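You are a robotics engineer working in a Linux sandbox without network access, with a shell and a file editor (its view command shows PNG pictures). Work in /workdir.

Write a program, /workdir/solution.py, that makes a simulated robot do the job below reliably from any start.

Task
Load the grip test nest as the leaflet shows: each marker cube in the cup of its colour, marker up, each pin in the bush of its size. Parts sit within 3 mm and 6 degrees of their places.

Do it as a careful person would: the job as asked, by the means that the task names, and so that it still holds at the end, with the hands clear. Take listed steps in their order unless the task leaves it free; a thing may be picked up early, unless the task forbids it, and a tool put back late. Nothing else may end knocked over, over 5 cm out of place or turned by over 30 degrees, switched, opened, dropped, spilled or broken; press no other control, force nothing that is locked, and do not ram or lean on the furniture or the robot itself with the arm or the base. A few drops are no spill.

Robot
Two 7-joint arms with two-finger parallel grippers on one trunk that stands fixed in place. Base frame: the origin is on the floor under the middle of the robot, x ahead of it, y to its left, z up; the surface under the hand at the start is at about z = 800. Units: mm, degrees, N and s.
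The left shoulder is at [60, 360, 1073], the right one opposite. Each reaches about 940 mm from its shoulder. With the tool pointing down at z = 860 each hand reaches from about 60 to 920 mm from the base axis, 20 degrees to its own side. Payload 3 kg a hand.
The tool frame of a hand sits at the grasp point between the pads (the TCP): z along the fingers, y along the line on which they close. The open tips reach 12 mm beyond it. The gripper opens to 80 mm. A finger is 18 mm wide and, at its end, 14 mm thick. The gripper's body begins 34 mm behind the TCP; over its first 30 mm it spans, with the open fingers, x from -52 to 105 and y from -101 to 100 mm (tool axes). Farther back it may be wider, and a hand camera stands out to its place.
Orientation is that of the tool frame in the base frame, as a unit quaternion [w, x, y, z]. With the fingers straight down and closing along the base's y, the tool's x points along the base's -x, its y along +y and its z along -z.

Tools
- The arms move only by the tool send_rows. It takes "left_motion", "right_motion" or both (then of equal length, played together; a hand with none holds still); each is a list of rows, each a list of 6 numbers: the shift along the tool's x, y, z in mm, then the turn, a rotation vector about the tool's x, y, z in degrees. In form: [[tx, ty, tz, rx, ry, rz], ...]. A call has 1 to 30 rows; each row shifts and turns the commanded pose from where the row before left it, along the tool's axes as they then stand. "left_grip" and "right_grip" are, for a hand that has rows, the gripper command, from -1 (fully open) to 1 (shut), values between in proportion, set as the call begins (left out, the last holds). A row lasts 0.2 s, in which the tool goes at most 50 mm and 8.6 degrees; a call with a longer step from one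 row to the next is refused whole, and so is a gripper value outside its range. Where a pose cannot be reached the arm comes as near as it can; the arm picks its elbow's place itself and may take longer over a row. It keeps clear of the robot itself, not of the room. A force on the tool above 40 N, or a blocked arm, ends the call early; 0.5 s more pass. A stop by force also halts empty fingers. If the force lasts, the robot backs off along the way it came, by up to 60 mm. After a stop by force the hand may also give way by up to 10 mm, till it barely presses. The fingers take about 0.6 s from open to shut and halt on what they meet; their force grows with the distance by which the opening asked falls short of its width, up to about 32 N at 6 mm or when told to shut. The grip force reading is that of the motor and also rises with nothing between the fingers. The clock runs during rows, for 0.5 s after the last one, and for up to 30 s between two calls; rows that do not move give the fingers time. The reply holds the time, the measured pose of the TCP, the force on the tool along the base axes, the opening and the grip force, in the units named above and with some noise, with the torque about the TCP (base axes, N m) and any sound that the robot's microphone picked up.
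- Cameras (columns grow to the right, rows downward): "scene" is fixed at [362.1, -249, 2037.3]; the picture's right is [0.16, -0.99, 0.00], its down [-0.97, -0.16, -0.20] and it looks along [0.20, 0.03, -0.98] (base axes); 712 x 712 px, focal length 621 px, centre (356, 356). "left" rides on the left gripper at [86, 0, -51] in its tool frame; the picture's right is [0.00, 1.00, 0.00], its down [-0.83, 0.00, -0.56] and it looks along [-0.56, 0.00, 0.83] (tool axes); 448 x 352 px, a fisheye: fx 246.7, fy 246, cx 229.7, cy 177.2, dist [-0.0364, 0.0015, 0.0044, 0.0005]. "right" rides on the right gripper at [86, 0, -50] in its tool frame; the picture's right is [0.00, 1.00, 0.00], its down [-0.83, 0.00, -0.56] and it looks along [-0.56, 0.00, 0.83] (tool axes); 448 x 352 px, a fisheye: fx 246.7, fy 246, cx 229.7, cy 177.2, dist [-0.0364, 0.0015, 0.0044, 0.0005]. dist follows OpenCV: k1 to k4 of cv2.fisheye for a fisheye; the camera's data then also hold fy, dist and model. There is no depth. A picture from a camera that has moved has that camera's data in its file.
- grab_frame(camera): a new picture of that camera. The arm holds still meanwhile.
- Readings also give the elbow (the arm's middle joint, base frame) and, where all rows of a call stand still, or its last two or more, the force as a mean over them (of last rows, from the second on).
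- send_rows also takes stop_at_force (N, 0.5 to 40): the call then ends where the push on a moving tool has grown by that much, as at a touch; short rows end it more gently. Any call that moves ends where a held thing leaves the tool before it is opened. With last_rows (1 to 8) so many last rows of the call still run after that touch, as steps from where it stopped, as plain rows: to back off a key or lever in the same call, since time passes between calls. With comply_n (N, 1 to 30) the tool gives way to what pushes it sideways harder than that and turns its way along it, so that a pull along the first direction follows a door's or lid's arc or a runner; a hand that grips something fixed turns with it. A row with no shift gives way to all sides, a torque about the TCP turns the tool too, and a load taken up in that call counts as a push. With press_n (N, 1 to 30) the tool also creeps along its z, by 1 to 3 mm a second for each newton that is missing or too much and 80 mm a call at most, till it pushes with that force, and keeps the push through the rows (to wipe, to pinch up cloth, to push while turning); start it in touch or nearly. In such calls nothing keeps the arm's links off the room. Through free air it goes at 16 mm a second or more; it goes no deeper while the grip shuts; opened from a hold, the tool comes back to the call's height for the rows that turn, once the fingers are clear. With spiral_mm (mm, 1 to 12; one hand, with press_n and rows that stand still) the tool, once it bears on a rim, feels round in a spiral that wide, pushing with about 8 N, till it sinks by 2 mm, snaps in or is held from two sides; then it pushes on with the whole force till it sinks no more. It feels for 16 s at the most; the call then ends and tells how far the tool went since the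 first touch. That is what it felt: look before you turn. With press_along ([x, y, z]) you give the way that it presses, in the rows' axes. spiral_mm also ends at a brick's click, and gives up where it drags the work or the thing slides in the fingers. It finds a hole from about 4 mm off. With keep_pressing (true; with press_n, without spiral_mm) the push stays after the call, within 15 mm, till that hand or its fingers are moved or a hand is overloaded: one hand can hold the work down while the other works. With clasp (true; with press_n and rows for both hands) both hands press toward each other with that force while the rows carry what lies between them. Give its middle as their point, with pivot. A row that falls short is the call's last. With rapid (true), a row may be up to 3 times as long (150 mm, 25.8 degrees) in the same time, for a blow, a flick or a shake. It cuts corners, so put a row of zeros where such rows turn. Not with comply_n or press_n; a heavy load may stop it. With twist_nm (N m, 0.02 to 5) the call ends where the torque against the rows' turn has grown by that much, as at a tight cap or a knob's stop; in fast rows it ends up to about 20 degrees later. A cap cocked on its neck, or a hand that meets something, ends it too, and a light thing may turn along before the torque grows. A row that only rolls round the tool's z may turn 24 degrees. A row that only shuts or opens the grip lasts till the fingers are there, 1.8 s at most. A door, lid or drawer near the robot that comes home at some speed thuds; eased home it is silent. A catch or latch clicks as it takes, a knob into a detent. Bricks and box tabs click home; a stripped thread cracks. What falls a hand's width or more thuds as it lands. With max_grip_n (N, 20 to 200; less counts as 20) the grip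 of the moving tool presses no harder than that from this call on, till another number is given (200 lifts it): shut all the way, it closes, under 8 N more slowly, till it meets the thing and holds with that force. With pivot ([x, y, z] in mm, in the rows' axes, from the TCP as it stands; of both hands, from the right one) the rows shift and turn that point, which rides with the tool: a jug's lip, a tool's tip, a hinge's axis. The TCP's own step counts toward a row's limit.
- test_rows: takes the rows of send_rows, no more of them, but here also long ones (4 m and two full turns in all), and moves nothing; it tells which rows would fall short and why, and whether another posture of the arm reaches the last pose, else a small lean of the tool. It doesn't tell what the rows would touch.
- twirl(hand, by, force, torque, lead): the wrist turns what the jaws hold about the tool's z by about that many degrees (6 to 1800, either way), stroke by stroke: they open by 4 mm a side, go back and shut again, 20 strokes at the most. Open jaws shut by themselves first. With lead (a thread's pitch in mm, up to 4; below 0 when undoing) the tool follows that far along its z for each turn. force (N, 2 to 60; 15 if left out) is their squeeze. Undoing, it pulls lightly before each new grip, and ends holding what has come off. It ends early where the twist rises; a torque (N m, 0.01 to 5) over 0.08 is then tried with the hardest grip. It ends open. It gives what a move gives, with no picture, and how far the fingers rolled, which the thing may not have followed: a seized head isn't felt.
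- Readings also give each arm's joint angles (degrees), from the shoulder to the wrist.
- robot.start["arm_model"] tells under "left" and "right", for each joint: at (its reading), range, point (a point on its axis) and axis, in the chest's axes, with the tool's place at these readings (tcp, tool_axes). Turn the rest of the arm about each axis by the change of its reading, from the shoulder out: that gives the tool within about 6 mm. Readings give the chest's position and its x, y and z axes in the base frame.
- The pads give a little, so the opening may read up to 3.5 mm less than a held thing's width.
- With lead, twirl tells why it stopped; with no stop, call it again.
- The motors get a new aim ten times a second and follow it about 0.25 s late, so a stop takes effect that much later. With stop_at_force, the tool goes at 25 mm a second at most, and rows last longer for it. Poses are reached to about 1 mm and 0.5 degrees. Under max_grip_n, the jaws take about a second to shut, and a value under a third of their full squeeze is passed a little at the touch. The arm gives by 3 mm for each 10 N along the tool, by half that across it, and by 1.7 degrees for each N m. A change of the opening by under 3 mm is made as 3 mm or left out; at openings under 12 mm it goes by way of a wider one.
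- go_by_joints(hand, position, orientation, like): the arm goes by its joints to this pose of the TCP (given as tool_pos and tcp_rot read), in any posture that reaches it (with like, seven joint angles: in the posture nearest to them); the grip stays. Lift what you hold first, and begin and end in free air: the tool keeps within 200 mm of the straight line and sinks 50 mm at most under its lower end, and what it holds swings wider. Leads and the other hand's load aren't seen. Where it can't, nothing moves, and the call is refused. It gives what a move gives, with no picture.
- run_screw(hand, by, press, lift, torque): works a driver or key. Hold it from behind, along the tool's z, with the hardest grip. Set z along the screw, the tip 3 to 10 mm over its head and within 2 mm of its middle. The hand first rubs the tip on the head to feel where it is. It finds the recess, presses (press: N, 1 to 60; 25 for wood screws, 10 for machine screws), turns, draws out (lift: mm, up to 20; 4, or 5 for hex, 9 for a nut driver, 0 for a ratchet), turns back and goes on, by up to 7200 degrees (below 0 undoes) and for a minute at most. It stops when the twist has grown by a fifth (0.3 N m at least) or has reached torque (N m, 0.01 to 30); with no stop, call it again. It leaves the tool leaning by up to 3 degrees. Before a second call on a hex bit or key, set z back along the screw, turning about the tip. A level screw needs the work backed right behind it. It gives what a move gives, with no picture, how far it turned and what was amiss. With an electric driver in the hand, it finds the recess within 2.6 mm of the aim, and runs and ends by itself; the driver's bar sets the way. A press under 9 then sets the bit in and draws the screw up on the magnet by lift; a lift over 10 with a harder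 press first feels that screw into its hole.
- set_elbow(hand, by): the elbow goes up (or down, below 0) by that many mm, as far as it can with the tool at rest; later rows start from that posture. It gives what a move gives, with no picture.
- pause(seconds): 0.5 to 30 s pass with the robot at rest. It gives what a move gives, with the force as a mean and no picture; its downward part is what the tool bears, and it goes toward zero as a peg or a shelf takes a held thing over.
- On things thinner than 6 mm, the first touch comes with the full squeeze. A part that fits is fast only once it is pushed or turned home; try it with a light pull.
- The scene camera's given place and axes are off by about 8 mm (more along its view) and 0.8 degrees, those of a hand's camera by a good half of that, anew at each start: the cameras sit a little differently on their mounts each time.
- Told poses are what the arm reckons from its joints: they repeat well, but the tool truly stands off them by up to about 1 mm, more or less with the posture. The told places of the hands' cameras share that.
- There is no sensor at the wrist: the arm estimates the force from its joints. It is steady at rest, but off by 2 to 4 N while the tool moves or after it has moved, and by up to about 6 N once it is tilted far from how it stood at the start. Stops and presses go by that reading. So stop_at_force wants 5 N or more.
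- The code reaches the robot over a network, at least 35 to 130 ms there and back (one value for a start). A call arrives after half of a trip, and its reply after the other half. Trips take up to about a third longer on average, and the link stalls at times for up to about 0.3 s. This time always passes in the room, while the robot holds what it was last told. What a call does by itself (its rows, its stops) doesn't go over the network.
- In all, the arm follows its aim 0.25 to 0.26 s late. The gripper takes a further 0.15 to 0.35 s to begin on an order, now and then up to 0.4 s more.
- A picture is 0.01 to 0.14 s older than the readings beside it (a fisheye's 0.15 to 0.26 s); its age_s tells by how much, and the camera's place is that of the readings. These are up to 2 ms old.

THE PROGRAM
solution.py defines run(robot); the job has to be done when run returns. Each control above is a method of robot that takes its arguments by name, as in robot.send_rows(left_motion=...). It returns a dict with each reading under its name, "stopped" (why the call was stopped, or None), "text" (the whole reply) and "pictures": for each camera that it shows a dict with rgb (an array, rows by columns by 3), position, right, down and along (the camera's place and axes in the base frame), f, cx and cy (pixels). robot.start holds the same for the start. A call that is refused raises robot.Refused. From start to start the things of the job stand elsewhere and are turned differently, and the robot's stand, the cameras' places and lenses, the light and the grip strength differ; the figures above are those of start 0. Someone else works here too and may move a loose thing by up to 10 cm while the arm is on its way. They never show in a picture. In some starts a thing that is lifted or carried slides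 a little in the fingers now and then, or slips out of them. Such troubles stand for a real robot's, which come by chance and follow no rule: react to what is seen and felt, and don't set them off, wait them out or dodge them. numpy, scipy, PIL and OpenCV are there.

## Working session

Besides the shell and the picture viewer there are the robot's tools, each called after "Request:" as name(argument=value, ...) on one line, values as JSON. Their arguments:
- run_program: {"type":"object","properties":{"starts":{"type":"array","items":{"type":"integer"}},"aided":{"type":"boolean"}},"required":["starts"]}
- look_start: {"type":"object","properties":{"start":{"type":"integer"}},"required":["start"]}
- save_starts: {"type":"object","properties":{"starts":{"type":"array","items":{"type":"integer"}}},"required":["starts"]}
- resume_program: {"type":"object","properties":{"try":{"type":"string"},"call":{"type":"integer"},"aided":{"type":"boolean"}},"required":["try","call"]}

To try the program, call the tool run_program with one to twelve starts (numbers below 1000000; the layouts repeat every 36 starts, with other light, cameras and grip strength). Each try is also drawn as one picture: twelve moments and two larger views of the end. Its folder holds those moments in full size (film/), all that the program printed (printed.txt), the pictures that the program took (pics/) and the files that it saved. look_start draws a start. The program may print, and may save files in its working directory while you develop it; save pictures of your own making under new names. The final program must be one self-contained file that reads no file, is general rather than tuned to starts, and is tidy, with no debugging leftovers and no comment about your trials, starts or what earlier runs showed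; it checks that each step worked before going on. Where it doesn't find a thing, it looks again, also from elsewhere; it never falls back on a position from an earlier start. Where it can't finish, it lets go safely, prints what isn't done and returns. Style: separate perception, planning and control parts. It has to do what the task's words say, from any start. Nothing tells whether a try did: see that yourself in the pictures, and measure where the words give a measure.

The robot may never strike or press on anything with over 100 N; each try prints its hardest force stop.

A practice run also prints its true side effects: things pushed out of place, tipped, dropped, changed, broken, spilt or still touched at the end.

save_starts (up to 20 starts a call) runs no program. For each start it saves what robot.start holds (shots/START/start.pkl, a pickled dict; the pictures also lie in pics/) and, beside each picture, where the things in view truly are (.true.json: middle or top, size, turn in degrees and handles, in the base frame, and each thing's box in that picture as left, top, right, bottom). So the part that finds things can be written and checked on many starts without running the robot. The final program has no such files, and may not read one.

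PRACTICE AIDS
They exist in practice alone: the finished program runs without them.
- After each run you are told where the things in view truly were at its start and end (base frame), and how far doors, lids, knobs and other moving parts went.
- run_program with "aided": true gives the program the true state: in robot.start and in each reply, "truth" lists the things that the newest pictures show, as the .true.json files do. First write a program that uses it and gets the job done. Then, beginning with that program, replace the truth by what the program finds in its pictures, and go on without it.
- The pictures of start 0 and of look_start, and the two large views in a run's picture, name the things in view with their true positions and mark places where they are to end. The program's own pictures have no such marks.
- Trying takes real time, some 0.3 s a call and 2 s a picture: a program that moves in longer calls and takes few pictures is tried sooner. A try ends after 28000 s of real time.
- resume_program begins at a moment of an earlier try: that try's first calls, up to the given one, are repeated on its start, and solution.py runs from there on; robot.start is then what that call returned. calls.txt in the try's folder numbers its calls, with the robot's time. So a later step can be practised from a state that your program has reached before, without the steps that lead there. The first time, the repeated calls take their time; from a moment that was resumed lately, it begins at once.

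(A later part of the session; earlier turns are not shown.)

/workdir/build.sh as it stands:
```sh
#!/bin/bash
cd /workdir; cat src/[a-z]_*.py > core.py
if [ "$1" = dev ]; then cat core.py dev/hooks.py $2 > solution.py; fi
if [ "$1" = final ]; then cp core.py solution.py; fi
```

```bash
cd /workdir && cat src/e_world.py; cat dev/hooks.py dev/drops.py dev/util.py dev/sub.py
```

```text
# ---- What is known about the bench ----

CLEAR_FIT, FAIR_FIT, FAINT_FIT = 0.72, 0.5, 0.38  # merits
TOLERANCE = (3.0, 6.0)  # mm and degrees, of a part in its seat
SEARCH_Z = TABLE_Z + 18.0  # about the middle of a part that lies loose


def within(misfit, limits):
    return misfit[0] <= limits[0] and misfit[1] <= limits[1]


def search_stances(part):
    """Rotations in which a loose part may have come to rest: the level ones, then leaning ones."""
    if isinstance(part, Cube):
        return [turn(Z, np.arange(0, 90, 15)),
                [turn(Z, way) @ turn(X, tilt) @ turn(Z, yaw)
                 for way in range(0, 360, 45) for tilt in (18, 36) for yaw in (0, 30, 60)]]
    return [[np.eye(3), *turn(Z, np.arange(0, 180, 15)) @ turn(X, 90)],
            [turn(Z, way) @ turn(X, tilt) for way in range(0, 360, 24) for tilt in (25, 50, 72)]]


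def levelled(part, place):
    """The pose, made exactly level if it nearly is."""
    axes = rot(place).T
    if isinstance(part, Cube):
        axis = axes[np.abs(axes[:, 2]).argmax()]
    else:
        axis = axes[2] if abs(axes[2, 2]) > 0.7 else unit(Z - axes[2, 2] * axes[2])
    axis = axis * np.sign(axis[2])
    if angle_between(axis, Z) > 4.0:
        return place
    return pose(pos(place), turn_onto(axis, Z) @ rot(place))


class World:
    """The things on the bench, kept up to date from pictures."""

    def __init__(self):
        self.bench, self.nest, self.rack, self.block = Bench(), Nest(), Rack(), PinBlock()
        self.fixtures = [self.bench, self.nest, self.rack, self.block]
        self.parts = [Cube(name) if name in MARKERS else Pin(name) for name in ORDER]
        self.glanced = {}  # the fixtures' poses as the distant camera last had them
        for part in self.parts:
            if part.name in Rack.POCKETS:
                part.holder = part.store = self.rack
            if part.name in PinBlock.HOLES:
                part.holder = part.store = self.block

    # Bookkeeping

    def contents(self, holder):
        return [part for part in self.parts if part.holder is holder]

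    def to_do(self):
        return [part for part in self.parts if part.holder is not self.nest]

    def solids(self, *without):
        return Boxes.join(thing.solid.placed(thing.pose) for thing in self.fixtures + self.parts
                          if thing.pose is not None and thing not in without)

    def obstacles(self, *without):
        return TABLE + self.solids(*without)

    def inland(self, points):
        """How far the points lie within the edges of the bench."""
        top = self.bench.TOP.placed(self.bench.pose)
        return (top.halves[0] - np.abs(top.local(points)[0]))[:, :2].min(1)

    def stowed(self, holder):
        """The holder's contents, each with its pose in the holder's axes."""
        return [(part, holder.slot(part) if part.pose is None or holder.pose is None
                 else inverse(holder.pose) @ part.pose) for part in self.contents(holder)]

    def put(self, thing, place):
        """Notes a thing's pose; what it holds goes with it."""
        for part, slot in self.stowed(thing):
            self.put(part, place @ slot)
        thing.pose, thing.whereabouts = place, pos(place)

    def set_holder(self, part, holder):
        part.holder = holder
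        self.nest.filled = {seated.name for seated in self.contents(self.nest)}

    def forget(self, part):
        part.pose = None
        self.set_holder(part, None)

    def sits_in(self, part, holder, limits=TOLERANCE):
        return within(part.misfit(part.pose, holder.pose @ holder.slot(part)), limits)

    def at_rest(self, thing):
        """A thing's last pose, set level and to its proper height where that is known."""
        if thing in self.fixtures:
            return flat(*pos(thing.pose)[:2], TABLE_Z, yaw_of(thing.pose))
        place = levelled(thing, thing.pose)
        height = pos(thing.holder.slot(thing))[2] if thing.holder else thing.drop(place)
        gap = TABLE_Z + height - pos(place)[2]
        return shifted(place, gap * Z) if thing.holder or abs(gap) < 3.5 else place

    # Following things from picture to picture

    def guesses(self, thing, view):
        """Rough poses of a thing from one whole picture."""
        if thing is self.bench:
            return level_markers(view, thing.marker, TABLE_Z)
        if thing is self.block:
            return block_guesses(view, thing, self.contents(thing))
        if thing in (self.nest, self.rack):
            found = [nest_guess(view, thing)] if thing is self.nest else []
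            for part, slot in self.stowed(thing):
                if isinstance(part, Cube):
                    top = slot @ pose(part.HALF * Z)
                    markers = level_markers(view, part.marker, TABLE_Z + pos(top)[2])
                    found += [marker @ inverse(top) for marker in markers]
            return found
        if isinstance(thing, Cube):
            centre = TABLE_Z + thing.HALF if thing.pose is None else pos(thing.pose)[2]
            return [shifted(marker, -thing.HALF * Z)
                    for marker in level_markers(view, thing.marker, centre + thing.HALF)]
        return []

    def sighting(self, thing, views, play=TRACK):
        """The best fit of a thing, near its last pose or else anywhere; None if there is none."""
        contents = self.stowed(thing)
        model = Group(thing, contents, with_edges=thing is self.block) if contents else thing
        best = None
        if thing.pose is not None:
            others = self.solids(thing, *self.contents(thing))
            best = max((fit(model, self.at_rest(thing), views, others, play, windows)
                        for windows in (FINE, COARSE)), key=merit)
        if merit(best) < CLEAR_FIT or isinstance(thing, Cube):
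            guesses = [guess for view in views for guess in self.guesses(thing, view)]
            fresh = best_fit(model, guesses, views, Boxes(), play)
            if merit(fresh) > max(merit(best) + 0.05, FAIR_FIT):
                best = fresh
        return best if merit(best) > FAINT_FIT else None

    def see(self, thing, views, play=TRACK, least=FAINT_FIT):
        """Brings a thing up to date, its holder first; False if the views don't show it."""
        if thing.holder:
            self.see(thing.holder, views, np.minimum(play, TRACK))
        found = self.sighting(thing, views, play)
        if merit(found) < least:
            return False
        self.put(thing, found.pose)
        if thing.holder and not self.sits_in(thing, thing.holder, (8.0, 20.0)):
            self.set_holder(thing, None)
        return True

    def glance(self, view):
        """From a distant view, notes the fixtures that are new or have clearly moved."""
        for thing in self.fixtures:
            found = self.sighting(thing, [view], ON_LEVEL)
            if found:
                before = (thing.pose, self.glanced.get(thing))
                if not any(within(apart(found.pose, p), (6, 3)) for p in before if p is not None):
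                    self.put(thing, found.pose)
                self.glanced[thing] = found.pose

    def confirm(self, part, views):
        """Keeps the part for loaded only if the views show it in its seat."""
        play = freedom(lift=2.0, tilt=5.0) if isinstance(part, Cube) else ON_LEVEL
        if not (self.see(part, views, play) and self.sits_in(part, self.nest)):
            self.forget(part)

    # Finding a part that is lost

    def coloured_spots(self, part, view):
        if part.name not in HUES:
            return []
        patches = colour_patches(view, part.name, SEARCH_Z, self.solids(part).grown(4.0))
        return [patch.mean(0) for patch in patches]

    def leads(self, part, overview, earlier_overviews, arms, searched):
        """Spots on the bench at which a lost part may be, the likeliest first."""
        known = [pos(holder.pose @ holder.slot(part)) for holder in (part.store, self.nest) if holder]
        last = known[0] if part.whereabouts is None else part.whereabouts
        leads = [(spot * (1, 1, 0) + SEARCH_Z * Z, 4.0) for spot in (last, *known)]
        leads += [(spot, 6.0) for spot in self.coloured_spots(part, overview)]
        for age, earlier in enumerate(earlier_overviews):
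            leads += [(spot, min(strength, 16.0) / 6.0 ** age)
                      for spot, strength in changed_spots(overview, earlier, SEARCH_Z)
                      if not arms.hide(spot[None], overview.eye)[0]]

        def doubt(lead):
            spot, strength = lead
            repeats = sum(np.linalg.norm(spot - other) < 20.0 for other in searched)
            return np.linalg.norm(spot - last) / 150.0 - np.log2(strength) + 2.0 * repeats

        spots, tops = [], (self.bench.TOP + self.bench.SIDE_STAND).placed(self.bench.pose)
        for spot, _ in sorted(leads, key=doubt):
            if tops.distance(spot[None]) < 25.0 and all(np.linalg.norm(spot - s) > 15.0 for s in spots):
                spots.append(spot)
        return spots

    def dropped(self, part, spot, axes):
        """The part with these axes, let down at a spot till it touches."""
        heights = np.arange(TABLE_Z + 130.0, TABLE_Z, -2.0)
        places = pose(spot * (1, 1, 0) + heights[:, None] * Z, axes)
        touching = part.solid.clearance(places, self.obstacles(part), 5.0) < -1.5
        return places[max(touching.argmax() - 1, 0) if touching.any() else -1]

    def plain_guesses(self, part, views, spot):
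        """A cube wherever its marker shows; a pin upright in any hole near the spot."""
        if isinstance(part, Cube):
            return [marker @ pose(-part.HALF * Z)
                    for view in views for marker in free_markers(view, part.marker)]
        holes = [holder.pose @ holder.slot(pin) for holder in (self.block, self.nest)
                 for pin in self.parts if isinstance(pin, Pin)
                 and pin.radius >= part.radius and pin.holder is not holder]
        return [hole for hole in holes if np.linalg.norm((pos(hole) - spot)[:2]) < 70.0]

    def discover(self, part, views, spot):
        """Looks for a loose part near a spot, however it may stand, lie or lean."""
        for holder in (self.nest, self.rack, self.block):
            if holder.solid.placed(holder.pose).distance(spot[None]) < 70.0:
                self.see(holder, views, ON_LEVEL)
        others = self.solids(part)
        best = best_fit(part, self.plain_guesses(part, views, spot), views, others, ANY_WAY)
        body = Die(part.name) if isinstance(part, Cube) else part
        spots = [spot, *(spot + 12.0 * way for way in (X, Y, -X, -Y))]
        spots += [patch for view in views[:1] for patch in self.coloured_spots(part, view)[:2]]
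        for stances in search_stances(part):
            if merit(best) < CLEAR_FIT:
                guesses = [self.dropped(part, point, axes) for axes in stances for point in spots]
                best = max(best, best_fit(body, guesses, views, others, ANY_WAY, 6), key=merit)
        if merit(best) < FAIR_FIT:
            return False
        place = with_marker(part, best.pose, views, others) if isinstance(part, Cube) else best.pose
        self.put(part, fit(part, levelled(part, place), views, others, TRACK, FINE).pose)
        for holder in filter(None, (part.store, self.nest)):
            if self.sits_in(part, holder, TOLERANCE if holder is self.nest else (5.0, 6.0)):
                self.set_holder(part, holder)
        return True

    # How the cameras sit

    def calibrate_hand(self, things, views):
        """Finds how a hand's camera sits from several views of these things, which stand level."""
        mount, lead = views[0].mount, things[0]
        mount.offset = np.eye(4)
        sightings = [self.sighting(lead, [view], UPRIGHT) for view in views]
        if None in sightings:
            return False
        # Each view has the thing off its true place by the same shift in the camera's axes.
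        terms = np.concatenate([np.c_[X, Y, -rot(view.camera)] for view in views])
        height = pos(self.at_rest(lead))[2]
        seen = np.concatenate([pos(found.pose) - height * Z for found in sightings])
        solution = np.linalg.lstsq(terms, seen, rcond=None)[0]
        if np.abs(terms @ solution - seen).max() > 5.0:
            return False
        mount.offset = pose(solution[2:])
        whole = lead.holder or lead
        self.put(whole, shifted(whole.pose, np.r_[solution[:2] - pos(lead.pose)[:2], 0.0]))
        things = [thing for thing in things if self.see(thing, views, ON_LEVEL)]
        if not things:
            return False
        results = fit_together([(thing, thing.pose) for thing in things], views, self.solids(*things),
                               freedom(lift=0.3, tilt=0.05), (3.0, *FINE), mount)
        for thing, result in zip(things, results):
            self.put(thing, result.pose)
        return merit(results[0]) > FAIR_FIT

    def calibrate_scene(self, view, known):
        """Finds how the fixed camera sits from things that the hands' cameras have measured."""
        found = self.sighting(known[0], [view], ON_LEVEL)
        if found:
            error = pos(known[0].pose) - pos(found.pose)
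            view.mount.offset = view.mount.offset @ pose(error @ rot(view.camera))
            fit_together([(thing, thing.pose) for thing in known], [view], Boxes(),
                         freedom(0.3, 0.3, 0.01, 0.05), COARSE, view.mount)
        for thing in self.fixtures:
            if thing not in known:
                self.see(thing, [view], ON_LEVEL)
        self.glanced = {}
        self.glance(view)


# ---- A part in the fingers ----

# Its play along and about three axes: level between the pads, across them, and downward.
# A pin shows little of its distance, so the height at which it was gripped has to stand in.
STEADY = {Cube: np.array([2.0, 1.0, 2.0, 0.4, 1.5, 0.4]),
          Pin: np.array([2.0, 1.0, 0.05, 0.3, 0.03, 0.3])}
SLID = np.array([1.0, 1.0, 15.0, 0.3, 0.03, 0.3])
SWUNG = np.array([3.0, 1.0, 6.0, 0.3, 25.0, 0.3])


def clamped(part, grip):
    """A part's pose in the tool's axes once the pads have centred and squared it."""
    axes = rot(grip).T
    if isinstance(part, Cube):
        normal = axes[np.abs(axes[:, 1]).argmax()]
        squaring = turn_onto(normal, np.sign(normal[1]) * Y)
    else:
        squaring = turn_onto(axes[2], unit(axes[2] * (1, 0, 1)))
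    return pose(pos(grip) * (1, 0, 1), squaring @ rot(grip))


def see_held(part, grip, view):
    """The part's pose in the tool's axes, also where it has slid or swung between the pads."""
    down = unit(-rot(view.tool)[2] * (1, 0, 1))
    axes = rot(view.tool) @ np.c_[np.cross(Y, down), Y, down]
    foot = transform(inverse(grip), pos(grip) + part.drop(view.tool @ grip) * down)
    slides = [pose(a * down) for a in range(-12, 25, 4)]
    swings = [pose(a * down, turn(Y, b)) for a in (0, 6, 12) for b in range(-80, 81, 10)]
    best = fit(part, view.tool @ grip, [view], Boxes(), STEADY[type(part)], COARSE[1:], axes)
    for moves, play, lead in ((slides, SLID, 0.08), (swings, SWUNG, 0.15)):
        guesses = [view.tool @ move @ grip for move in moves]
        moved = best_fit(part, guesses, [view], Boxes(), play, axes=axes)
        feet = view.project(np.array([transform(at, foot) for at in (view.tool @ grip, moved.pose)]))
        if (merit(moved) > max(merit(best) + lead, FAINT_FIT) and np.linalg.norm(feet[0] - feet[1]) > 3.5
                and not within(part.misfit(moved.pose, best.pose), (2.5, 5.0))):
            best = moved
    if merit(best) < FAINT_FIT:
        return grip
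    if isinstance(part, Pin):  # its lower end is the one that counts
        hidden = BETWEEN_FINGERS.placed(view.tool)
        best = fit(part, best.pose, [view], hidden, STEADY[Pin], COARSE[1:], axes)
    return inverse(view.tool) @ best.pose


# ---------------- development hooks ----------------
import pickle as _pk, time as _time, traceback as _tb, sys as _sys
np.set_printoptions(suppress=True, precision=2, linewidth=170)
_LOG = []
def _log(*a):
    s = ' '.join(str(x) for x in a); _LOG.append(s)
    if _ECHO: print(s)
_ECHO = False
def _d(T): return '%s y%.1f t%.1f' % (pos(T), yaw_of(T), angle_between(rot(T)[:, 2], Z))
class _Rec:
    def __init__(s, robot): s._r = robot; s.start = robot.start; s.Refused = robot.Refused; s.calls = []; s.pics = 0
    def __getattr__(s, name):
        def call(**k):
            try: r = getattr(s._r, name)(**k)
            except s.Refused as e:
                s.calls.append((name, k, str(e))); _log('REFUSED', name, e); raise
            s.calls.append((name, k, r)); n = len(s.calls)
            if name == 'grab_frame': _log('#%d' % n, 'pic', k['camera'])
            elif name == 'test_rows':
                if 'short' in r['text']: _log('#%d' % n, 'test', r['text'][:400])
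            else:
                h = 'left' if 'left_motion' in k or k.get('hand') == 'left' else 'right'; q = r[h + '_tcp_rot']
                _log('#%d' % n, '%.0fs' % r['clock'], h[0], len(k.get(h + '_motion', [])), r[h + '_tool_pos'], tool_angles(Rotation.from_quat([*q[1:], q[0]]).as_matrix()).round(1), 'w', r[h + '_width'], 'F', r[h + '_ft_force'], 'q', np.round(r[h + '_joint angles']).astype(int), [a for a in k if 'motion' not in a] or '', (r['stopped'] or '')[:60], r['text'][-300:] if 'spiral_mm' in k else '')
            return r
        return call
def _wrap(owner, name, after):
    f = owner[name] if isinstance(owner, dict) else getattr(owner, name)
    def g(*a, **k):
        before = getattr(a[1], 'pose', None) if len(a) > 1 else None
        t = _time.process_time(); r = f(*a, **k); after(r, _time.process_time() - t, before, *a, **k); return r
    if isinstance(owner, dict): owner[name] = g
    else: setattr(owner, name, g)
def _sight(r, t, before, w, thing, views, play=None):
    _log('   sight', thing.name, len(views), 'none' if r is None else '%s m%.2f n%.0f' % (_d(r.pose), merit(r), r.count), '' if r is None or before is None else 'd %s' % twist_between(before, r.pose), '%.1fs' % t)
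_wrap(World, 'sighting', _sight)
_wrap(World, 'calibrate_hand', lambda r, t, b, w, things, views: _log('   calib', r, twist_between(np.eye(4), views[0].mount.offset)))
_wrap(World, 'calibrate_scene', lambda r, t, b, w, view, known: _log('   calib scene', twist_between(np.eye(4), view.mount.offset)))
def _held(r, t, b, part, grip, view):
    f = fit(part, view.tool @ r, [view], Boxes(), SLID * 0.0001, (1.5,), rot(view.tool))
    _log('   held', part.name, pos(r), 'd', twist_between(grip, r), 'm%.2f n%.0f' % (merit(f), f.count), '%.1fs' % t)
_wrap(globals(), 'see_held', _held)
_wrap(globals(), 'plan_transfer', lambda r, t, b, w, part, *a: _log('PLAN', part.name, 'none' if r is None else '%s seat=%s cost %.1f' % (r.hand, r.seated, r.cost), '%.1fs' % t))
_wrap(World, 'confirm', lambda r, t, b, w, part, views: _log('   CHECK', part.name, 'lost' if part.pose is None else np.array(part.misfit(part.pose, w.nest.seat(part)))))
_wrap(World, 'leads', lambda r, t, b, *a: _log('   LEADS', [x[:2].round().tolist() for x in r[:8]]))
_wrap(globals(), 'plan_place', lambda r, t, b, w, part, hand, grips, *a: len(grips) == 1 and _log('PLACE', part.name, 'none' if r is None else 'seat=%s cost %.1f %s' % (r.seated, r.cost, _d(r.target))))
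_wrap(World, 'discover', lambda r, t, b, w, part, views, spot: _log('   DISCOVER', part.name, spot, len(views), r, _d(part.pose) + ' m%.2f' % merit(fit(part, part.pose, views, w.solids(part), ON_LEVEL * .001, (1.5,))) if r else '', part.holder and part.holder.name, '%.1fs' % t))
_init = Setback.__init__
def _sb(s, *a): _init(s, *a); _log('SETBACK', *a)
Setback.__init__ = _sb
_run = run
def run(robot):
    rec = _Rec(robot)
    try: _run(rec)
    except Exception: _log(_tb.format_exc()); print(_tb.format_exc()[-1500:])
    finally:
        if not _ECHO:
            open('log.txt', 'w').write('\n'.join(_LOG) + '\n'); _pk.dump((rec.start, rec.calls), open('rec.pkl', 'wb'))

# ---- injected drops (practice only) ----
_send = Arm.send
_state = {}
def _faulty(self, rows, opening=None, **options):
    if 'rng' not in _state: _state['rng'] = np.random.default_rng(int(self.robot.start['pictures']['scene']['rgb'][::7, ::7].sum()) + _SEED)
    rng = _state['rng']
    if self.part and len(rows) > 12 and not options and opening is None:
        n = _state[self.part.name] = _state.get(self.part.name, 0) + 1
        if rng.random() < (0.85, 0.25, 0.0)[min(n - 1, 2)]:
            k = int(rng.integers(8 if self.part.name == 'blue' else 2, len(rows) - 3))
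            _send(self, rows[:k]); part = self.part; self.part = None
            _send(self, rows[k:k + 4], opening=part.width + 8); _log('INJECT drop', part.name, pos(self.tool))
            _send(self, STILL * 2); self.part = part
            return _send(self, STILL * 6, opening=0.0)
    return _send(self, rows, opening, **options)
Arm.send = _faulty
_SEED = 0
import sys,pickle; sys.path.insert(0,'/workdir'); sys.path.insert(0,'/workdir/dev')
from core import *
from mont import mont
from truth import truth,start
np.set_printoptions(suppress=True,precision=2,linewidth=160)
def tool_of(r,h):
    q=r[h+'_tcp_rot']; return pose(r[h+'_tool_pos'],Rotation.from_quat([*q[1:],q[0]]).as_matrix())
def load(path,M):
    S=pickle.load(open(path,'rb'))
    return [View(s[2]['pictures'][s[1]],M[s[1]],*((inverse(View(s[2]['pictures'][s[1]],Mount()).told)@tool_of(s[3],s[1]),s[3][s[1]+'_width']) if s[1]!='scene' else ())) for s in S]
def mounts(): return {k:Mount() for k in ('left','right','scene')}
def draw(view,items,others=Boxes(),k=2,crop=None):
    im=cv2.resize(view.rgb,None,fx=k,fy=k,interpolation=cv2.INTER_CUBIC); allp=[]
    for t,p in items:
        rest=Boxes.join(u.solid.placed(q) for u,q in items if u is not t)
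        g=visible_edges(t,p,view,others+rest); m=match_edges(view,g,1.5)
        for q in view.project(g.points): cv2.circle(im,tuple(((q+.5)*k-.5).round().astype(int).tolist()),1,(255,0,255),-1); allp.append(q)
        for q in m.pixels: cv2.circle(im,tuple(((q+.5)*k-.5).round().astype(int).tolist()),1,(0,255,255),-1)
    if crop and allp:
        c=(np.mean(allp,0)*k).astype(int); x=int(np.clip(c[0]-crop//2,0,im.shape[1]-crop)); y=int(np.clip(c[1]-crop//2,0,im.shape[0]-crop)); im=im[y:y+crop,x:x+crop]
    return im
def desc(T): return '%s yaw %.2f tilt %.2f'%(pos(T),yaw_of(T),angle_between(rot(T)[:,2],Z))
def wire(im,view,boxes,k,col=(0,255,0)):
    for F,h in zip(boxes.frames,boxes.halves):
        for ax in range(3):
            i,j=[a for a in range(3) if a!=ax]
            for si in (1,-1):
                for sj in (1,-1):
                    P=np.zeros((30,3)); P[:,ax]=np.linspace(-h[ax],h[ax],30); P[:,i]=si*h[i]; P[:,j]=sj*h[j]
                    q=view.project(transform(F,P)); ok=view.within(q,0)
                    q=((q+.5)*k-.5).round().astype(int)
                    for a in range(29):
                        if ok[a] and ok[a+1]: cv2.line(im,tuple(q[a].tolist()),tuple(q[a+1].tolist()),col,1)
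    return im
def big(view,k): return cv2.resize(view.rgb,None,fx=k,fy=k,interpolation=cv2.INTER_CUBIC)
import glob,re
def run_dir(n): return '/workdir/runs/%03d_start%d'%n if isinstance(n,tuple) else glob.glob('/workdir/runs/%03d_*'%n)[0]
def load_rec(n):
    d=run_dir(n); S,C=pickle.load(open(d+'/rec.pkl','rb')); M=mounts(); cam=None
    for l in open(d+'/log.txt'):
        m=re.match(r'#\d+ pic (\w+)',l)
        if m: cam=m.group(1)
        m=re.match(r'\s+calib (\w+) \[(.*)\]',l)
        if m: M['scene' if m.group(1)=='scene' else cam].offset=nudged(np.eye(4),np.array(m.group(2).split(),float))
    tfc={h:inverse(View(S['pictures'][h],Mount()).told)@tool_of(S,h) for h in HANDS}; V={}; last=S
    for i,(name,k,r) in enumerate(C,1):
        if name=='grab_frame':
            c=k['camera']; V[i]=View(r['pictures'][c],M[c],*((tfc[c],last[c+'_width']) if c!='scene' else ())); V[i].cam=c
        elif isinstance(r,dict) and 'clock' in r: last=r
    return V,M

def calls(n): return pickle.load(open(run_dir(n)+'/rec.pkl','rb'))[1]
def loglines(n): return open(run_dir(n)+'/log.txt').read().split('\n')
def nums(s): return np.array(re.findall(r'-?\d+\.?\d*',s),float)
def sub(p,*pairs):
    p='/workdir/src/'+p; s=open(p).read()
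    for a,b in pairs:
        assert s.count(a)==1,(p,s.count(a),a); s=s.replace(a,b)
    open(p,'w').write(s)
def between(p,a,b,new):
    p='/workdir/src/'+p; s=open(p).read(); i=s.index(a); j=s.index(b,i) if b else len(s)
    open(p,'w').write(s[:i]+new+s[j:])
```

```bash
cd /workdir && ./build.sh final && python -c "import solution" && rm -rf __pycache__ && du -sh runs/011* && df -h /workdir | tail -1
```

```text
2.0G	runs/011_start13
639M	runs/011_start2
108M	runs/011_start9
/dev/vda        252G  5.6G   76G   7% /
```

Request:
run_program(starts=[109])

```text
start 109: the program ran to its end; ended at 714 s after 442 calls; force stops 0; side effects: none; picture: runs/012_start109/film.png
truly, at the start (base frame, mm): grip test nest middle [709.0, -395.0, 827.0], turned -106.0 degrees; blue marker cube middle [757.0, -845.0, 819.0], turned -93.0 degrees; green marker cube middle [650.0, -46.0, 827.0], turned -96.0 degrees; orange marker cube middle [715.0, -52.0, 827.0], turned -96.0 degrees; red marker cube middle [656.0, 20.0, 827.0], turned -97.0 degrees; yellow marker cube middle [722.0, 13.0, 827.0], turned -97.0 degrees; copper pin middle [765.0, 120.0, 836.0], turned -54.0 degrees; steel pin middle [741.0, 154.0, 836.0], turned -54.0 degrees; brass pin middle [716.0, 188.0, 836.0], turned -54.0 degrees; chequered calibration board middle [605.0, 185.0, 807.0], turned -86.0 degrees; parts scale tare button middle [564.0, 335.0, 819.0], slid to -0.0 (shut 0.0, open 2.0); pin block middle [741.0, 154.0, 815.0], turned -54.0 degrees; blank sheet middle [692.0, -378.0, 800.0], its own corners [[543.0, -273.0, 800.0], [543.0, -483.0, 800.0], [840.0, -483.0, 800.0], [840.0, -273.0, 800.0]], 100% lying open; parts scale middle [650.0, 390.0, 809.0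], turned -90.0 degrees; cube rack middle [682.0, -49.0, 811.0], turned -96.0 degrees; red stop button middle [935.0, 95.0, 870.0], slid to 0.0 (shut 0.0, open 8.0)
truly, at the end (base frame, mm): grip test nest middle [709.0, -396.0, 827.0], turned -106.0 degrees; blue marker cube middle [684.0, -389.0, 861.0], turned -60.0 degrees; green marker cube middle [642.0, -314.0, 831.0], turned -91.0 degrees; orange marker cube middle [609.0, -430.0, 831.0], turned -136.0 degrees; red marker cube middle [726.0, -465.0, 845.0], turned -106.0 degrees; yellow marker cube middle [759.0, -347.0, 845.0], turned -76.0 degrees; copper pin middle [823.0, -367.0, 838.0], turned -146.0 degrees; steel pin middle [807.0, -424.0, 838.0], turned 119.0 degrees; brass pin middle [790.0, -482.0, 838.0], turned -91.0 degrees
truly, parts that move: parts scale tare button slides from 0 (shut) to 2 (open) mm: -0 at the start, -0 to -0 on the way, -0 at the end; red stop button slides from 0 (shut) to 8 (open) mm: 0 at the start, 0 to 0 on the way, 0 at the end; console power switch turns from -12 (shut) to 12 (open) degrees: 12 at the start, 12 to 12 on the way, 12 at the end; clear button slides from 0 (shut) to 3 (open) mm: -0 at the start, -0 to -0 on the way, -0 at the end; scan button slides from 0 (shut) to 3 (open) mm: -0 at the start, -0 to -0 on the way, -0 at the end; calibrate button slides from 0 (shut) to 3 (open) mm: -0 at the start, -0 to -0 on the way, -0 at the end; clamp wheel turns from 0 (shut) to 360 (open) degrees: 350 at the start, 350 to 350 on the way, 350 at the end; camera dial turns from -45 (shut) to 45 (open) degrees: -45 at the start, -45 to -45 on the way, -45 at the end
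yellow: it slipped out of the fingers
yellow: it slipped out of the fingers
yellow: it slipped out of the fingers
copper: it slipped out of the fingers
copper: no hand can take it where it is
copper: no hand can take it where it is
copper: no hand can take it where it is
copper: no hand can take it where it is
copper: no hand can take it where it is
copper: no hand can take it where it is
copper: no hand can take it where it is
copper: no hand can take it where it is
copper: no hand can take it where it is
All parts are in the nest.
```

View /workdir/runs/012_start109/film.png

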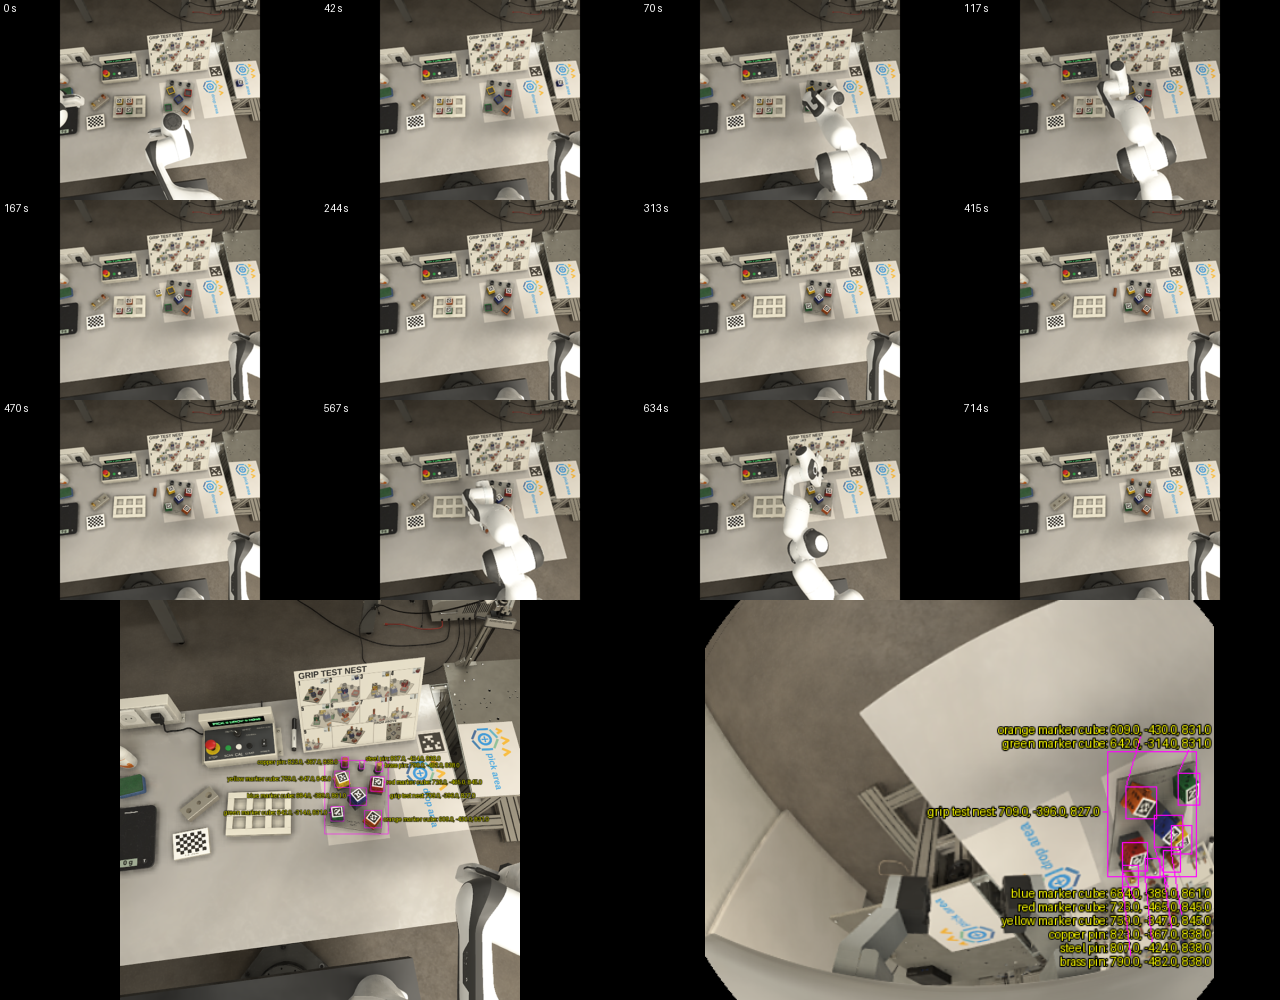

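```bash
cd /workdir && ls runs/012_start109 runs/012_start109/pics | head -40; ls runs/012_start109/pics | wc -l; head -c 1500 runs/012_start109/calls.txt; cat dev/summary.py dev/mont.py
```

```text
runs/012_start109:
calls.txt
film
film.png
pics
printed.txt
solution.py

runs/012_start109/pics:
000_left.json
000_left.png
000_right.json
000_right.png
000_scene.json
000_scene.png
006_scene.json
006_scene.png
009_right.json
009_right.png
013_right.json
013_right.png
017_right.json
017_right.png
024_left.json
024_left.png
028_left.json
028_left.png
031_left.json
031_left.png
037_scene.json
037_scene.png
038_scene.json
038_scene.png
041_right.json
041_right.png
050_right.json
050_right.png
053_right.json
053_right.png
060_right.json
238
1 0.1 s test_rows
2 3.1 s send_rows
3 3.1 s test_rows
4 6.5 s send_rows
5 6.5 s grab_frame
6 8.2 s test_rows
7 11.4 s send_rows
8 11.4 s grab_frame
9 11.6 s test_rows
10 14.1 s send_rows
11 14.2 s grab_frame
12 14.3 s test_rows
13 16.9 s send_rows
14 16.9 s grab_frame
15 18.4 s test_rows
16 21.6 s send_rows
17 22.9 s go_by_joints
18 23.0 s test_rows
19 27.4 s send_rows
20 27.4 s grab_frame
21 27.5 s test_rows
22 30.1 s send_rows
23 30.1 s grab_frame
24 30.2 s test_rows
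25 32.8 s send_rows
26 32.9 s grab_frame
27 36.3 s test_rows
28 40.9 s send_rows
29 42.4 s go_by_joints
30 42.5 s grab_frame
31 43.4 s grab_frame
32 44.0 s test_rows
33 47.5 s send_rows
34 47.6 s grab_frame
35 49.5 s send_rows
36 52.0 s send_rows
37 54.3 s send_rows
38 55.9 s send_rows
39 56.0 s test_rows
40 60.3 s send_rows
41 60.4 s grab_frame
42 63.6 s send_rows
43 63.7 s grab_frame
44 65.6 s send_rows
45 66.8 s send_rows
46 69.6 s send_rows
47 71.3 s send_rows
48 73.3 s send_rows
49 73.3 s grab_frame
50 73.6 s test_rows
51 77.0 s send_rows
52 78.0 s go_by_joints
53 78.1 s grab_frame
54 78.7 s test_rows
55 83.4 s send_rows
56 83.4 s grab_frame
57 85.4 s send_rows
58 87.9 s send_rows
59 90.1 s send_rows
60 91.6 s send_rows
61 91.7 s test_rows
62 94.7 s send_rows
63 94.8 s test_rows
64 98.5 s send_rows
65 99.7 s go_by_joints
66 99.7 s grab_frame
67 100.4 s test_rows
68 104.3 s send_rows
69 104.3 s grab_frame
70 104.5 s test_rows
71 107.2 s send_rows
72 107.3 s grab_frame
73 107.4 s test_rows
74 110.2 s send_roimport sys,re,glob,numpy as np
def arr(s): return np.array(s.split(),float)
for d in sorted(glob.glob('/workdir/runs/%s_*'%sys.argv[1])):
    L=open(d+'/log.txt').read().split('\n'); cam=None; last=None; out=[]; sc={}; F=0; cal=False
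    for i,l in enumerate(L):
        m=re.match(r'#(\d+) pic (\w+)',l)
        if m: cam=m.group(2); n=m.group(1)
        cal|='calib scene' in l
        m=re.match(r'\s+sight (nest|rack|pin block) \d \[(.*?)\] y(\S+)',l)
        if m:
            p=np.r_[arr(m.group(2))[:2],float(m.group(3))]
            if cam=='scene' and cal: sc.setdefault(m.group(1),[]).append(p)
            if m.group(1)=='nest' and cam=='right' and cal:
                if last is not None and (np.hypot(*(p-last)[:2])>2.8 or abs(p[2]-last[2])>1.4): out.append('#%s %s'%(n,(p-last).round(1)))
                last=p
        m=re.search(r' F \[(.*?)\]',l)
        if m: F=max(F,np.linalg.norm(arr(m.group(1).replace(',',' '))))
    print(d[-12:],'maxF %.0f'%F,'press',sum("'press_n'" in l for l in L),'spirals',sum('spiral_mm' in l for l in L),'nest',out,'| scene d',{k[:5]:(v[-1]-v[0]).round().tolist() for k,v in sc.items()})
    for l in L:
        if 'held' in l and ' d [' in l and np.abs(arr(l.split(' d [')[1].split(']')[0])).max()>3.5: print('     ',re.sub(r'\s+',' ',l))
    if len(sys.argv)>2:
        for l in L:
            if re.search('INJECT|DISCOVER|SETBACK|Traceback|PLAN.*(none|seat=False)|lost',l): print('   ',re.sub(r'\s+',' ',l)[:150])
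import numpy as np, cv2
def mont(ims,path,cols=3,scale=1,labels=None):
    ims=[cv2.resize(i,None,fx=scale,fy=scale,interpolation=cv2.INTER_CUBIC) if scale!=1 else i.copy() for i in ims]
    h=max(i.shape[0] for i in ims); w=max(i.shape[1] for i in ims)
    rows=(len(ims)+cols-1)//cols
    M=np.zeros((h*rows,w*cols,3),np.uint8)
    for k,i in enumerate(ims):
        if i.ndim==2: i=np.dstack([i]*3)
        i=np.ascontiguousarray(i)
        if labels: cv2.putText(i,str(labels[k]),(3,14),0,.5,(255,0,255),1)
        M[k//cols*h:k//cols*h+i.shape[0],k%cols*w:k%cols*w+i.shape[1]]=i
    cv2.imwrite(path,M[...,::-1])
```

```bash
cd /workdir && grep -nE "INJECT|DISCOVER|SETBACK|PLAN|PLACE" runs/011_start2/log.txt | sed -E 's/\s+/ /g' | awk '/steel/||f{f=1;print}' | head -48 | cut -c1-140; python -c "import mujoco" ; python -c "import pybullet"
```

```text
420:PLAN steel left seat=False cost 10.5 0.2s
429:PLACE steel seat=False cost 10.1 [ 460. -120. 830.] y-105.0 t0.0
432:INJECT drop steel [554.4 -3.7 911.5]
435:SETBACK it slipped out of the fingers
451: DISCOVER steel [554.1 -4.2 818. ] 3 False None 4.6s
461: DISCOVER steel [808.02 316.98 818. ] 3 True [810.13 286.85 828.7 ] y7.6 t90.0 m0.58 None 4.6s
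462:PLAN steel none 0.0s
463:SETBACK no hand can take it where it is
479: DISCOVER steel [810.13 286.85 818. ] 3 True [817.39 260.78 823.9 ] y7.0 t90.0 m0.72 None 4.8s
480:PLAN steel none 0.0s
481:SETBACK no hand can take it where it is
497: DISCOVER steel [817.39 260.78 818. ] 3 True [814.67 263.16 832.13] y10.2 t103.1 m0.24 None 6.7s
498:PLAN steel left seat=False cost 22.3 0.1s
522: DISCOVER steel [807.95 316.56 818. ] 3 True [809.48 299.26 827.79] y8.0 t90.0 m0.53 None 5.4s
523:PLAN steel none 0.0s
524:SETBACK no hand can take it where it is
540: DISCOVER steel [807.92 316.81 818. ] 3 True [811.27 288.43 827.62] y7.9 t90.0 m0.56 None 4.9s
541:PLAN steel none 0.0s
542:SETBACK no hand can take it where it is
558: DISCOVER steel [811.27 288.43 818. ] 3 False None 9.8s
566: DISCOVER steel [792.47 292.5 818. ] 3 False None 5.5s
576: DISCOVER steel [ 818.08 -273.21 818. ] 3 False None 7.4s
586: DISCOVER steel [807.87 317.01 818. ] 3 True [807.16 303.9 829.73] y8.5 t90.1 m0.50 None 8.0s
587:PLAN steel none 0.1s
588:SETBACK no hand can take it where it is
604: DISCOVER steel [815.64 291.28 818. ] 3 True [810.5 284.96 829.33] y7.9 t90.0 m0.58 None 8.0s
605:PLAN steel none 0.1s
606:SETBACK no hand can take it where it is
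622: DISCOVER steel [ 817.47 -273.65 818. ] 3 False None 7.9s
632: DISCOVER steel [792.69 292.02 818. ] 3 False None 8.0s
640: DISCOVER steel [807.85 317.06 818. ] 3 False None 8.3s
649: DISCOVER steel [ 797.4 -517.05 818. ] 3 False None 8.2s
659: DISCOVER steel [815.71 291.23 818. ] 3 True [810.58 287.36 831.62] y7.9 t90.0 m0.42 None 2.1s
660:PLAN steel none 0.1s
661:SETBACK no hand can take it where it is
676: DISCOVER steel [441.01 510.07 818. ] 3 False None 7.8s
684: DISCOVER steel [ 810.49 -564.01 818. ] 3 False None 7.8s
691: DISCOVER steel [ 796.97 -749.08 818. ] 3 False None 7.1s
698: DISCOVER steel [ 534.17 -643.29 818. ] 3 False None 7.6s
706: DISCOVER steel [ 817.61 -273.69 818. ] 3 False None 7.9s
713: DISCOVER steel [ 412.02 -648.95 818. ] 3 False None 7.5s
720: DISCOVER steel [ 696.14 -548.77 818. ] 3 True [ 718.01 -542.13 800.48] y90.8 t89.8 m0.63 None 7.2s
721:PLAN steel none 0.1s
722:SETBACK no hand can take it where it is
737: DISCOVER steel [ 718.01 -542.13 818. ] 3 True [ 722.11 -541.64 798.67] y90.9 t95.2 m0.63 None 7.6s
738:PLAN steel none 0.1s
739:SETBACK no hand can take it where it is
754: DISCOVER steel [ 722.11 -541.64 818. ] 3 True [ 717.25 -542.5 798.96] y89.8 t90.1 m0.68 None 7.7sTraceback (most recent call last):
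  File "<string>", line 1, in <module>
    import pybullet
ModuleNotFoundError: No module named 'pybullet'
```

```bash
cd /workdir && grep -nE "INJECT|DISCOVER|SETBACK|PLAN|PLACE|test " runs/011_start13/log.txt | sed -E 's/\s+/ /g' | head -42 | cut -c1-230; grep -nE "INJECT" runs/011_start13/log.txt; grep -n "does not stay" runs/011_start13/log.txt | head -3
```

```text
57:PLAN blue right seat=True cost 3.0 0.0s
65:PLACE blue seat=True cost 3.1 [ 596.47 -338.89 861.03] y-40.9 t0.1
91:PLAN yellow right seat=True cost 3.9 0.2s
100:PLACE yellow seat=True cost 0.3 [ 653. -273.16 844.65] y-55.8 t0.1
103:INJECT drop yellow [ 651.9 -260.7 933.3]
106:SETBACK it slipped out of the fingers
123: DISCOVER yellow [ 687.38 -196.12 818. ] 3 True [ 687.09 -197.64 818.7 ] y170.9 t90.0 m0.89 None 0.9s
124:PLAN yellow right seat=False cost 26.5 0.1s
132:PLACE yellow seat=False cost 25.4 [ 660. -560. 819.] y70.0 t90.0
140:PLAN yellow right seat=False cost 22.2 0.5s
148:PLACE yellow seat=False cost 12.4 [ 660. -560. 819.] y-50.0 t0.0
149:#101 test right hand would fall short: row 5, 6, 7, 8, 9, 10, 11, 12, 13 (row 5: joint 2, 7 at its end (1 is at the shoulder); short by 7.0 mm and 18.0 degrees; another posture of the arm reaches the last pose)
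150:#102 test right hand would fall short: row 5, 6, 7, 8, 9, 10, 11, 12, 13 (row 5: joint 2, 7 at its end (1 is at the shoulder); short by 4.0 mm and 16.0 degrees; another posture of the arm reaches the last pose)
151:#103 test right hand would fall short: row 5, 6, 7, 8, 9, 10, 11, 12, 13 (row 5: joint 2, 7 at its end (1 is at the shoulder); short by 8.0 mm and 15.0 degrees; another posture of the arm reaches the last pose)
152:SETBACK the way is out of the right arm's reach
153:PLACE yellow seat=False cost 12.5 [ 660. -560. 819.] y-70.0 t0.0
154:#104 test right hand would fall short: row 5, 6, 7, 8, 9, 10, 11, 12 (row 5: joint 2, 7 at its end (1 is at the shoulder); short by 6.0 mm and 18.0 degrees; another posture of the arm reaches the last pose)
155:#105 test right hand would fall short: row 5, 6, 7, 8, 9, 10, 11, 12 (row 5: joint 2, 7 at its end (1 is at the shoulder); short by 4.0 mm and 16.0 degrees; another posture of the arm reaches the last pose)
156:#106 test right hand would fall short: row 5, 6, 7, 8, 9, 10, 11, 12 (row 5: joint 2, 7 at its end (1 is at the shoulder); short by 7.0 mm and 15.0 degrees; another posture of the arm reaches the last pose)
157:SETBACK the way is out of the right arm's reach
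158:PLACE yellow seat=False cost 12.7 [ 660. -560. 819.] y-30.0 t0.0
159:#107 test right hand would fall short: row 5, 6, 7, 8, 9, 10, 11, 12, 13 (row 5: joint 2, 7 at its end (1 is at the shoulder); short by 7.0 mm and 18.0 degrees; another posture of the arm reaches the last pose)
160:#108 test right hand would fall short: row 5, 6, 7, 8, 9, 10, 11, 12, 13 (row 5: joint 2, 7 at its end (1 is at the shoulder); short by 5.0 mm and 16.0 degrees; another posture of the arm reaches the last pose)
161:#109 test right hand would fall short: row 5, 6, 7, 8, 9, 10, 11, 12, 13 (row 5: joint 2, 7 at its end (1 is at the shoulder); short by 8.0 mm and 15.0 degrees; another posture of the arm reaches the last pose)
162:SETBACK the way is out of the right arm's reach
163:PLACE yellow seat=False cost 12.7 [ 560. -560. 819.] y-50.0 t0.0
164:#110 test right hand would fall short: row 5, 6, 7, 8, 9, 10, 11, 12, 13 (row 5: joint 2, 7 at its end (1 is at the shoulder); short by 8.0 mm and 18.0 degrees; another posture of the arm reaches the last pose)
165:#111 test right hand would fall short: row 5, 6, 7, 8, 9, 10, 11, 12, 13 (row 5: joint 2, 7 at its end (1 is at the shoulder); short by 7.0 mm and 16.0 degrees; another posture of the arm reaches the last pose)
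166:#112 test right hand would fall short: row 5, 6, 7, 8, 9, 10, 11, 12, 13 (row 5: joint 2, 7 at its end (1 is at the shoulder); short by 7.0 mm and 16.0 degrees; another posture of the arm reaches the last pose)
167:SETBACK the way is out of the right arm's reach
168:PLACE yellow seat=False cost 12.7 [ 660. -560. 819.] y-90.0 t0.0
169:#113 test right hand would fall short: row 5, 6, 7, 8, 9, 10, 11 (row 5: joint 2, 7 at its end (1 is at the shoulder); short by 8.0 mm and 18.0 degrees; another posture of the arm reaches the last pose)
170:#114 test right hand would fall short: row 5, 6, 7, 8, 9, 10, 11 (row 5: joint 2, 7 at its end (1 is at the shoulder); short by 4.0 mm and 16.0 degrees; another posture of the arm reaches the last pose)
171:#115 test right hand would fall short: row 5, 6, 7, 8, 9, 10, 11 (row 5: joint 2, 7 at its end (1 is at the shoulder); short by 6.0 mm and 14.0 degrees; another posture of the arm reaches the last pose)
172:SETBACK the way is out of the right arm's reach
173:PLACE yellow seat=False cost 12.8 [ 560. -560. 819.] y-70.0 t0.0
174:#116 test right hand would fall short: row 5, 6, 7, 8, 9, 10, 11, 12 (row 5: joint 2, 7 at its end (1 is at the shoulder); short by 9.0 mm and 17.0 degrees; another posture of the arm reaches the last pose)
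175:#117 test right hand would fall short: row 5, 6, 7, 8, 9, 10, 11, 12 (row 5: joint 2, 7 at its end (1 is at the shoulder); short by 7.0 mm and 16.0 degrees; another posture of the arm reaches the last pose)
176:#118 test right hand would fall short: row 5, 6, 7, 8, 9, 10, 11, 12 (row 5: joint 2, 7 at its end (1 is at the shoulder); short by 6.0 mm and 16.0 degrees; another posture of the arm reaches the last pose)
177:SETBACK the way is out of the right arm's reach
178:PLACE yellow seat=False cost 12.9 [ 660. -560. 819.] y-130.0 t0.0
179:#119 test right hand would fall short: row 5, 6, 7, 8, 9, 10 (row 5: joint 2, 7 at its end (1 is at the shoulder); short by 3.0 mm and 7.0 degrees; another posture of the arm reaches the last pose)
103:INJECT drop yellow [ 651.9 -260.7  933.3]
237:INJECT drop red [ 620.2 -201.4  928.4]
337:INJECT drop orange [ 557.2 -352.4  951.8]
927:INJECT drop copper [716.6 108.4 945. ]
959:INJECT drop copper [ 723.6 -240.1  942.4]
1549:INJECT drop steel [697.7 110.7 946.1]
1629:INJECT drop brass [581.9  19.3 946.8]
2526:SETBACK it does not stay in one place
2734:SETBACK it does not stay in one place
5207:SETBACK it does not stay in one place
```

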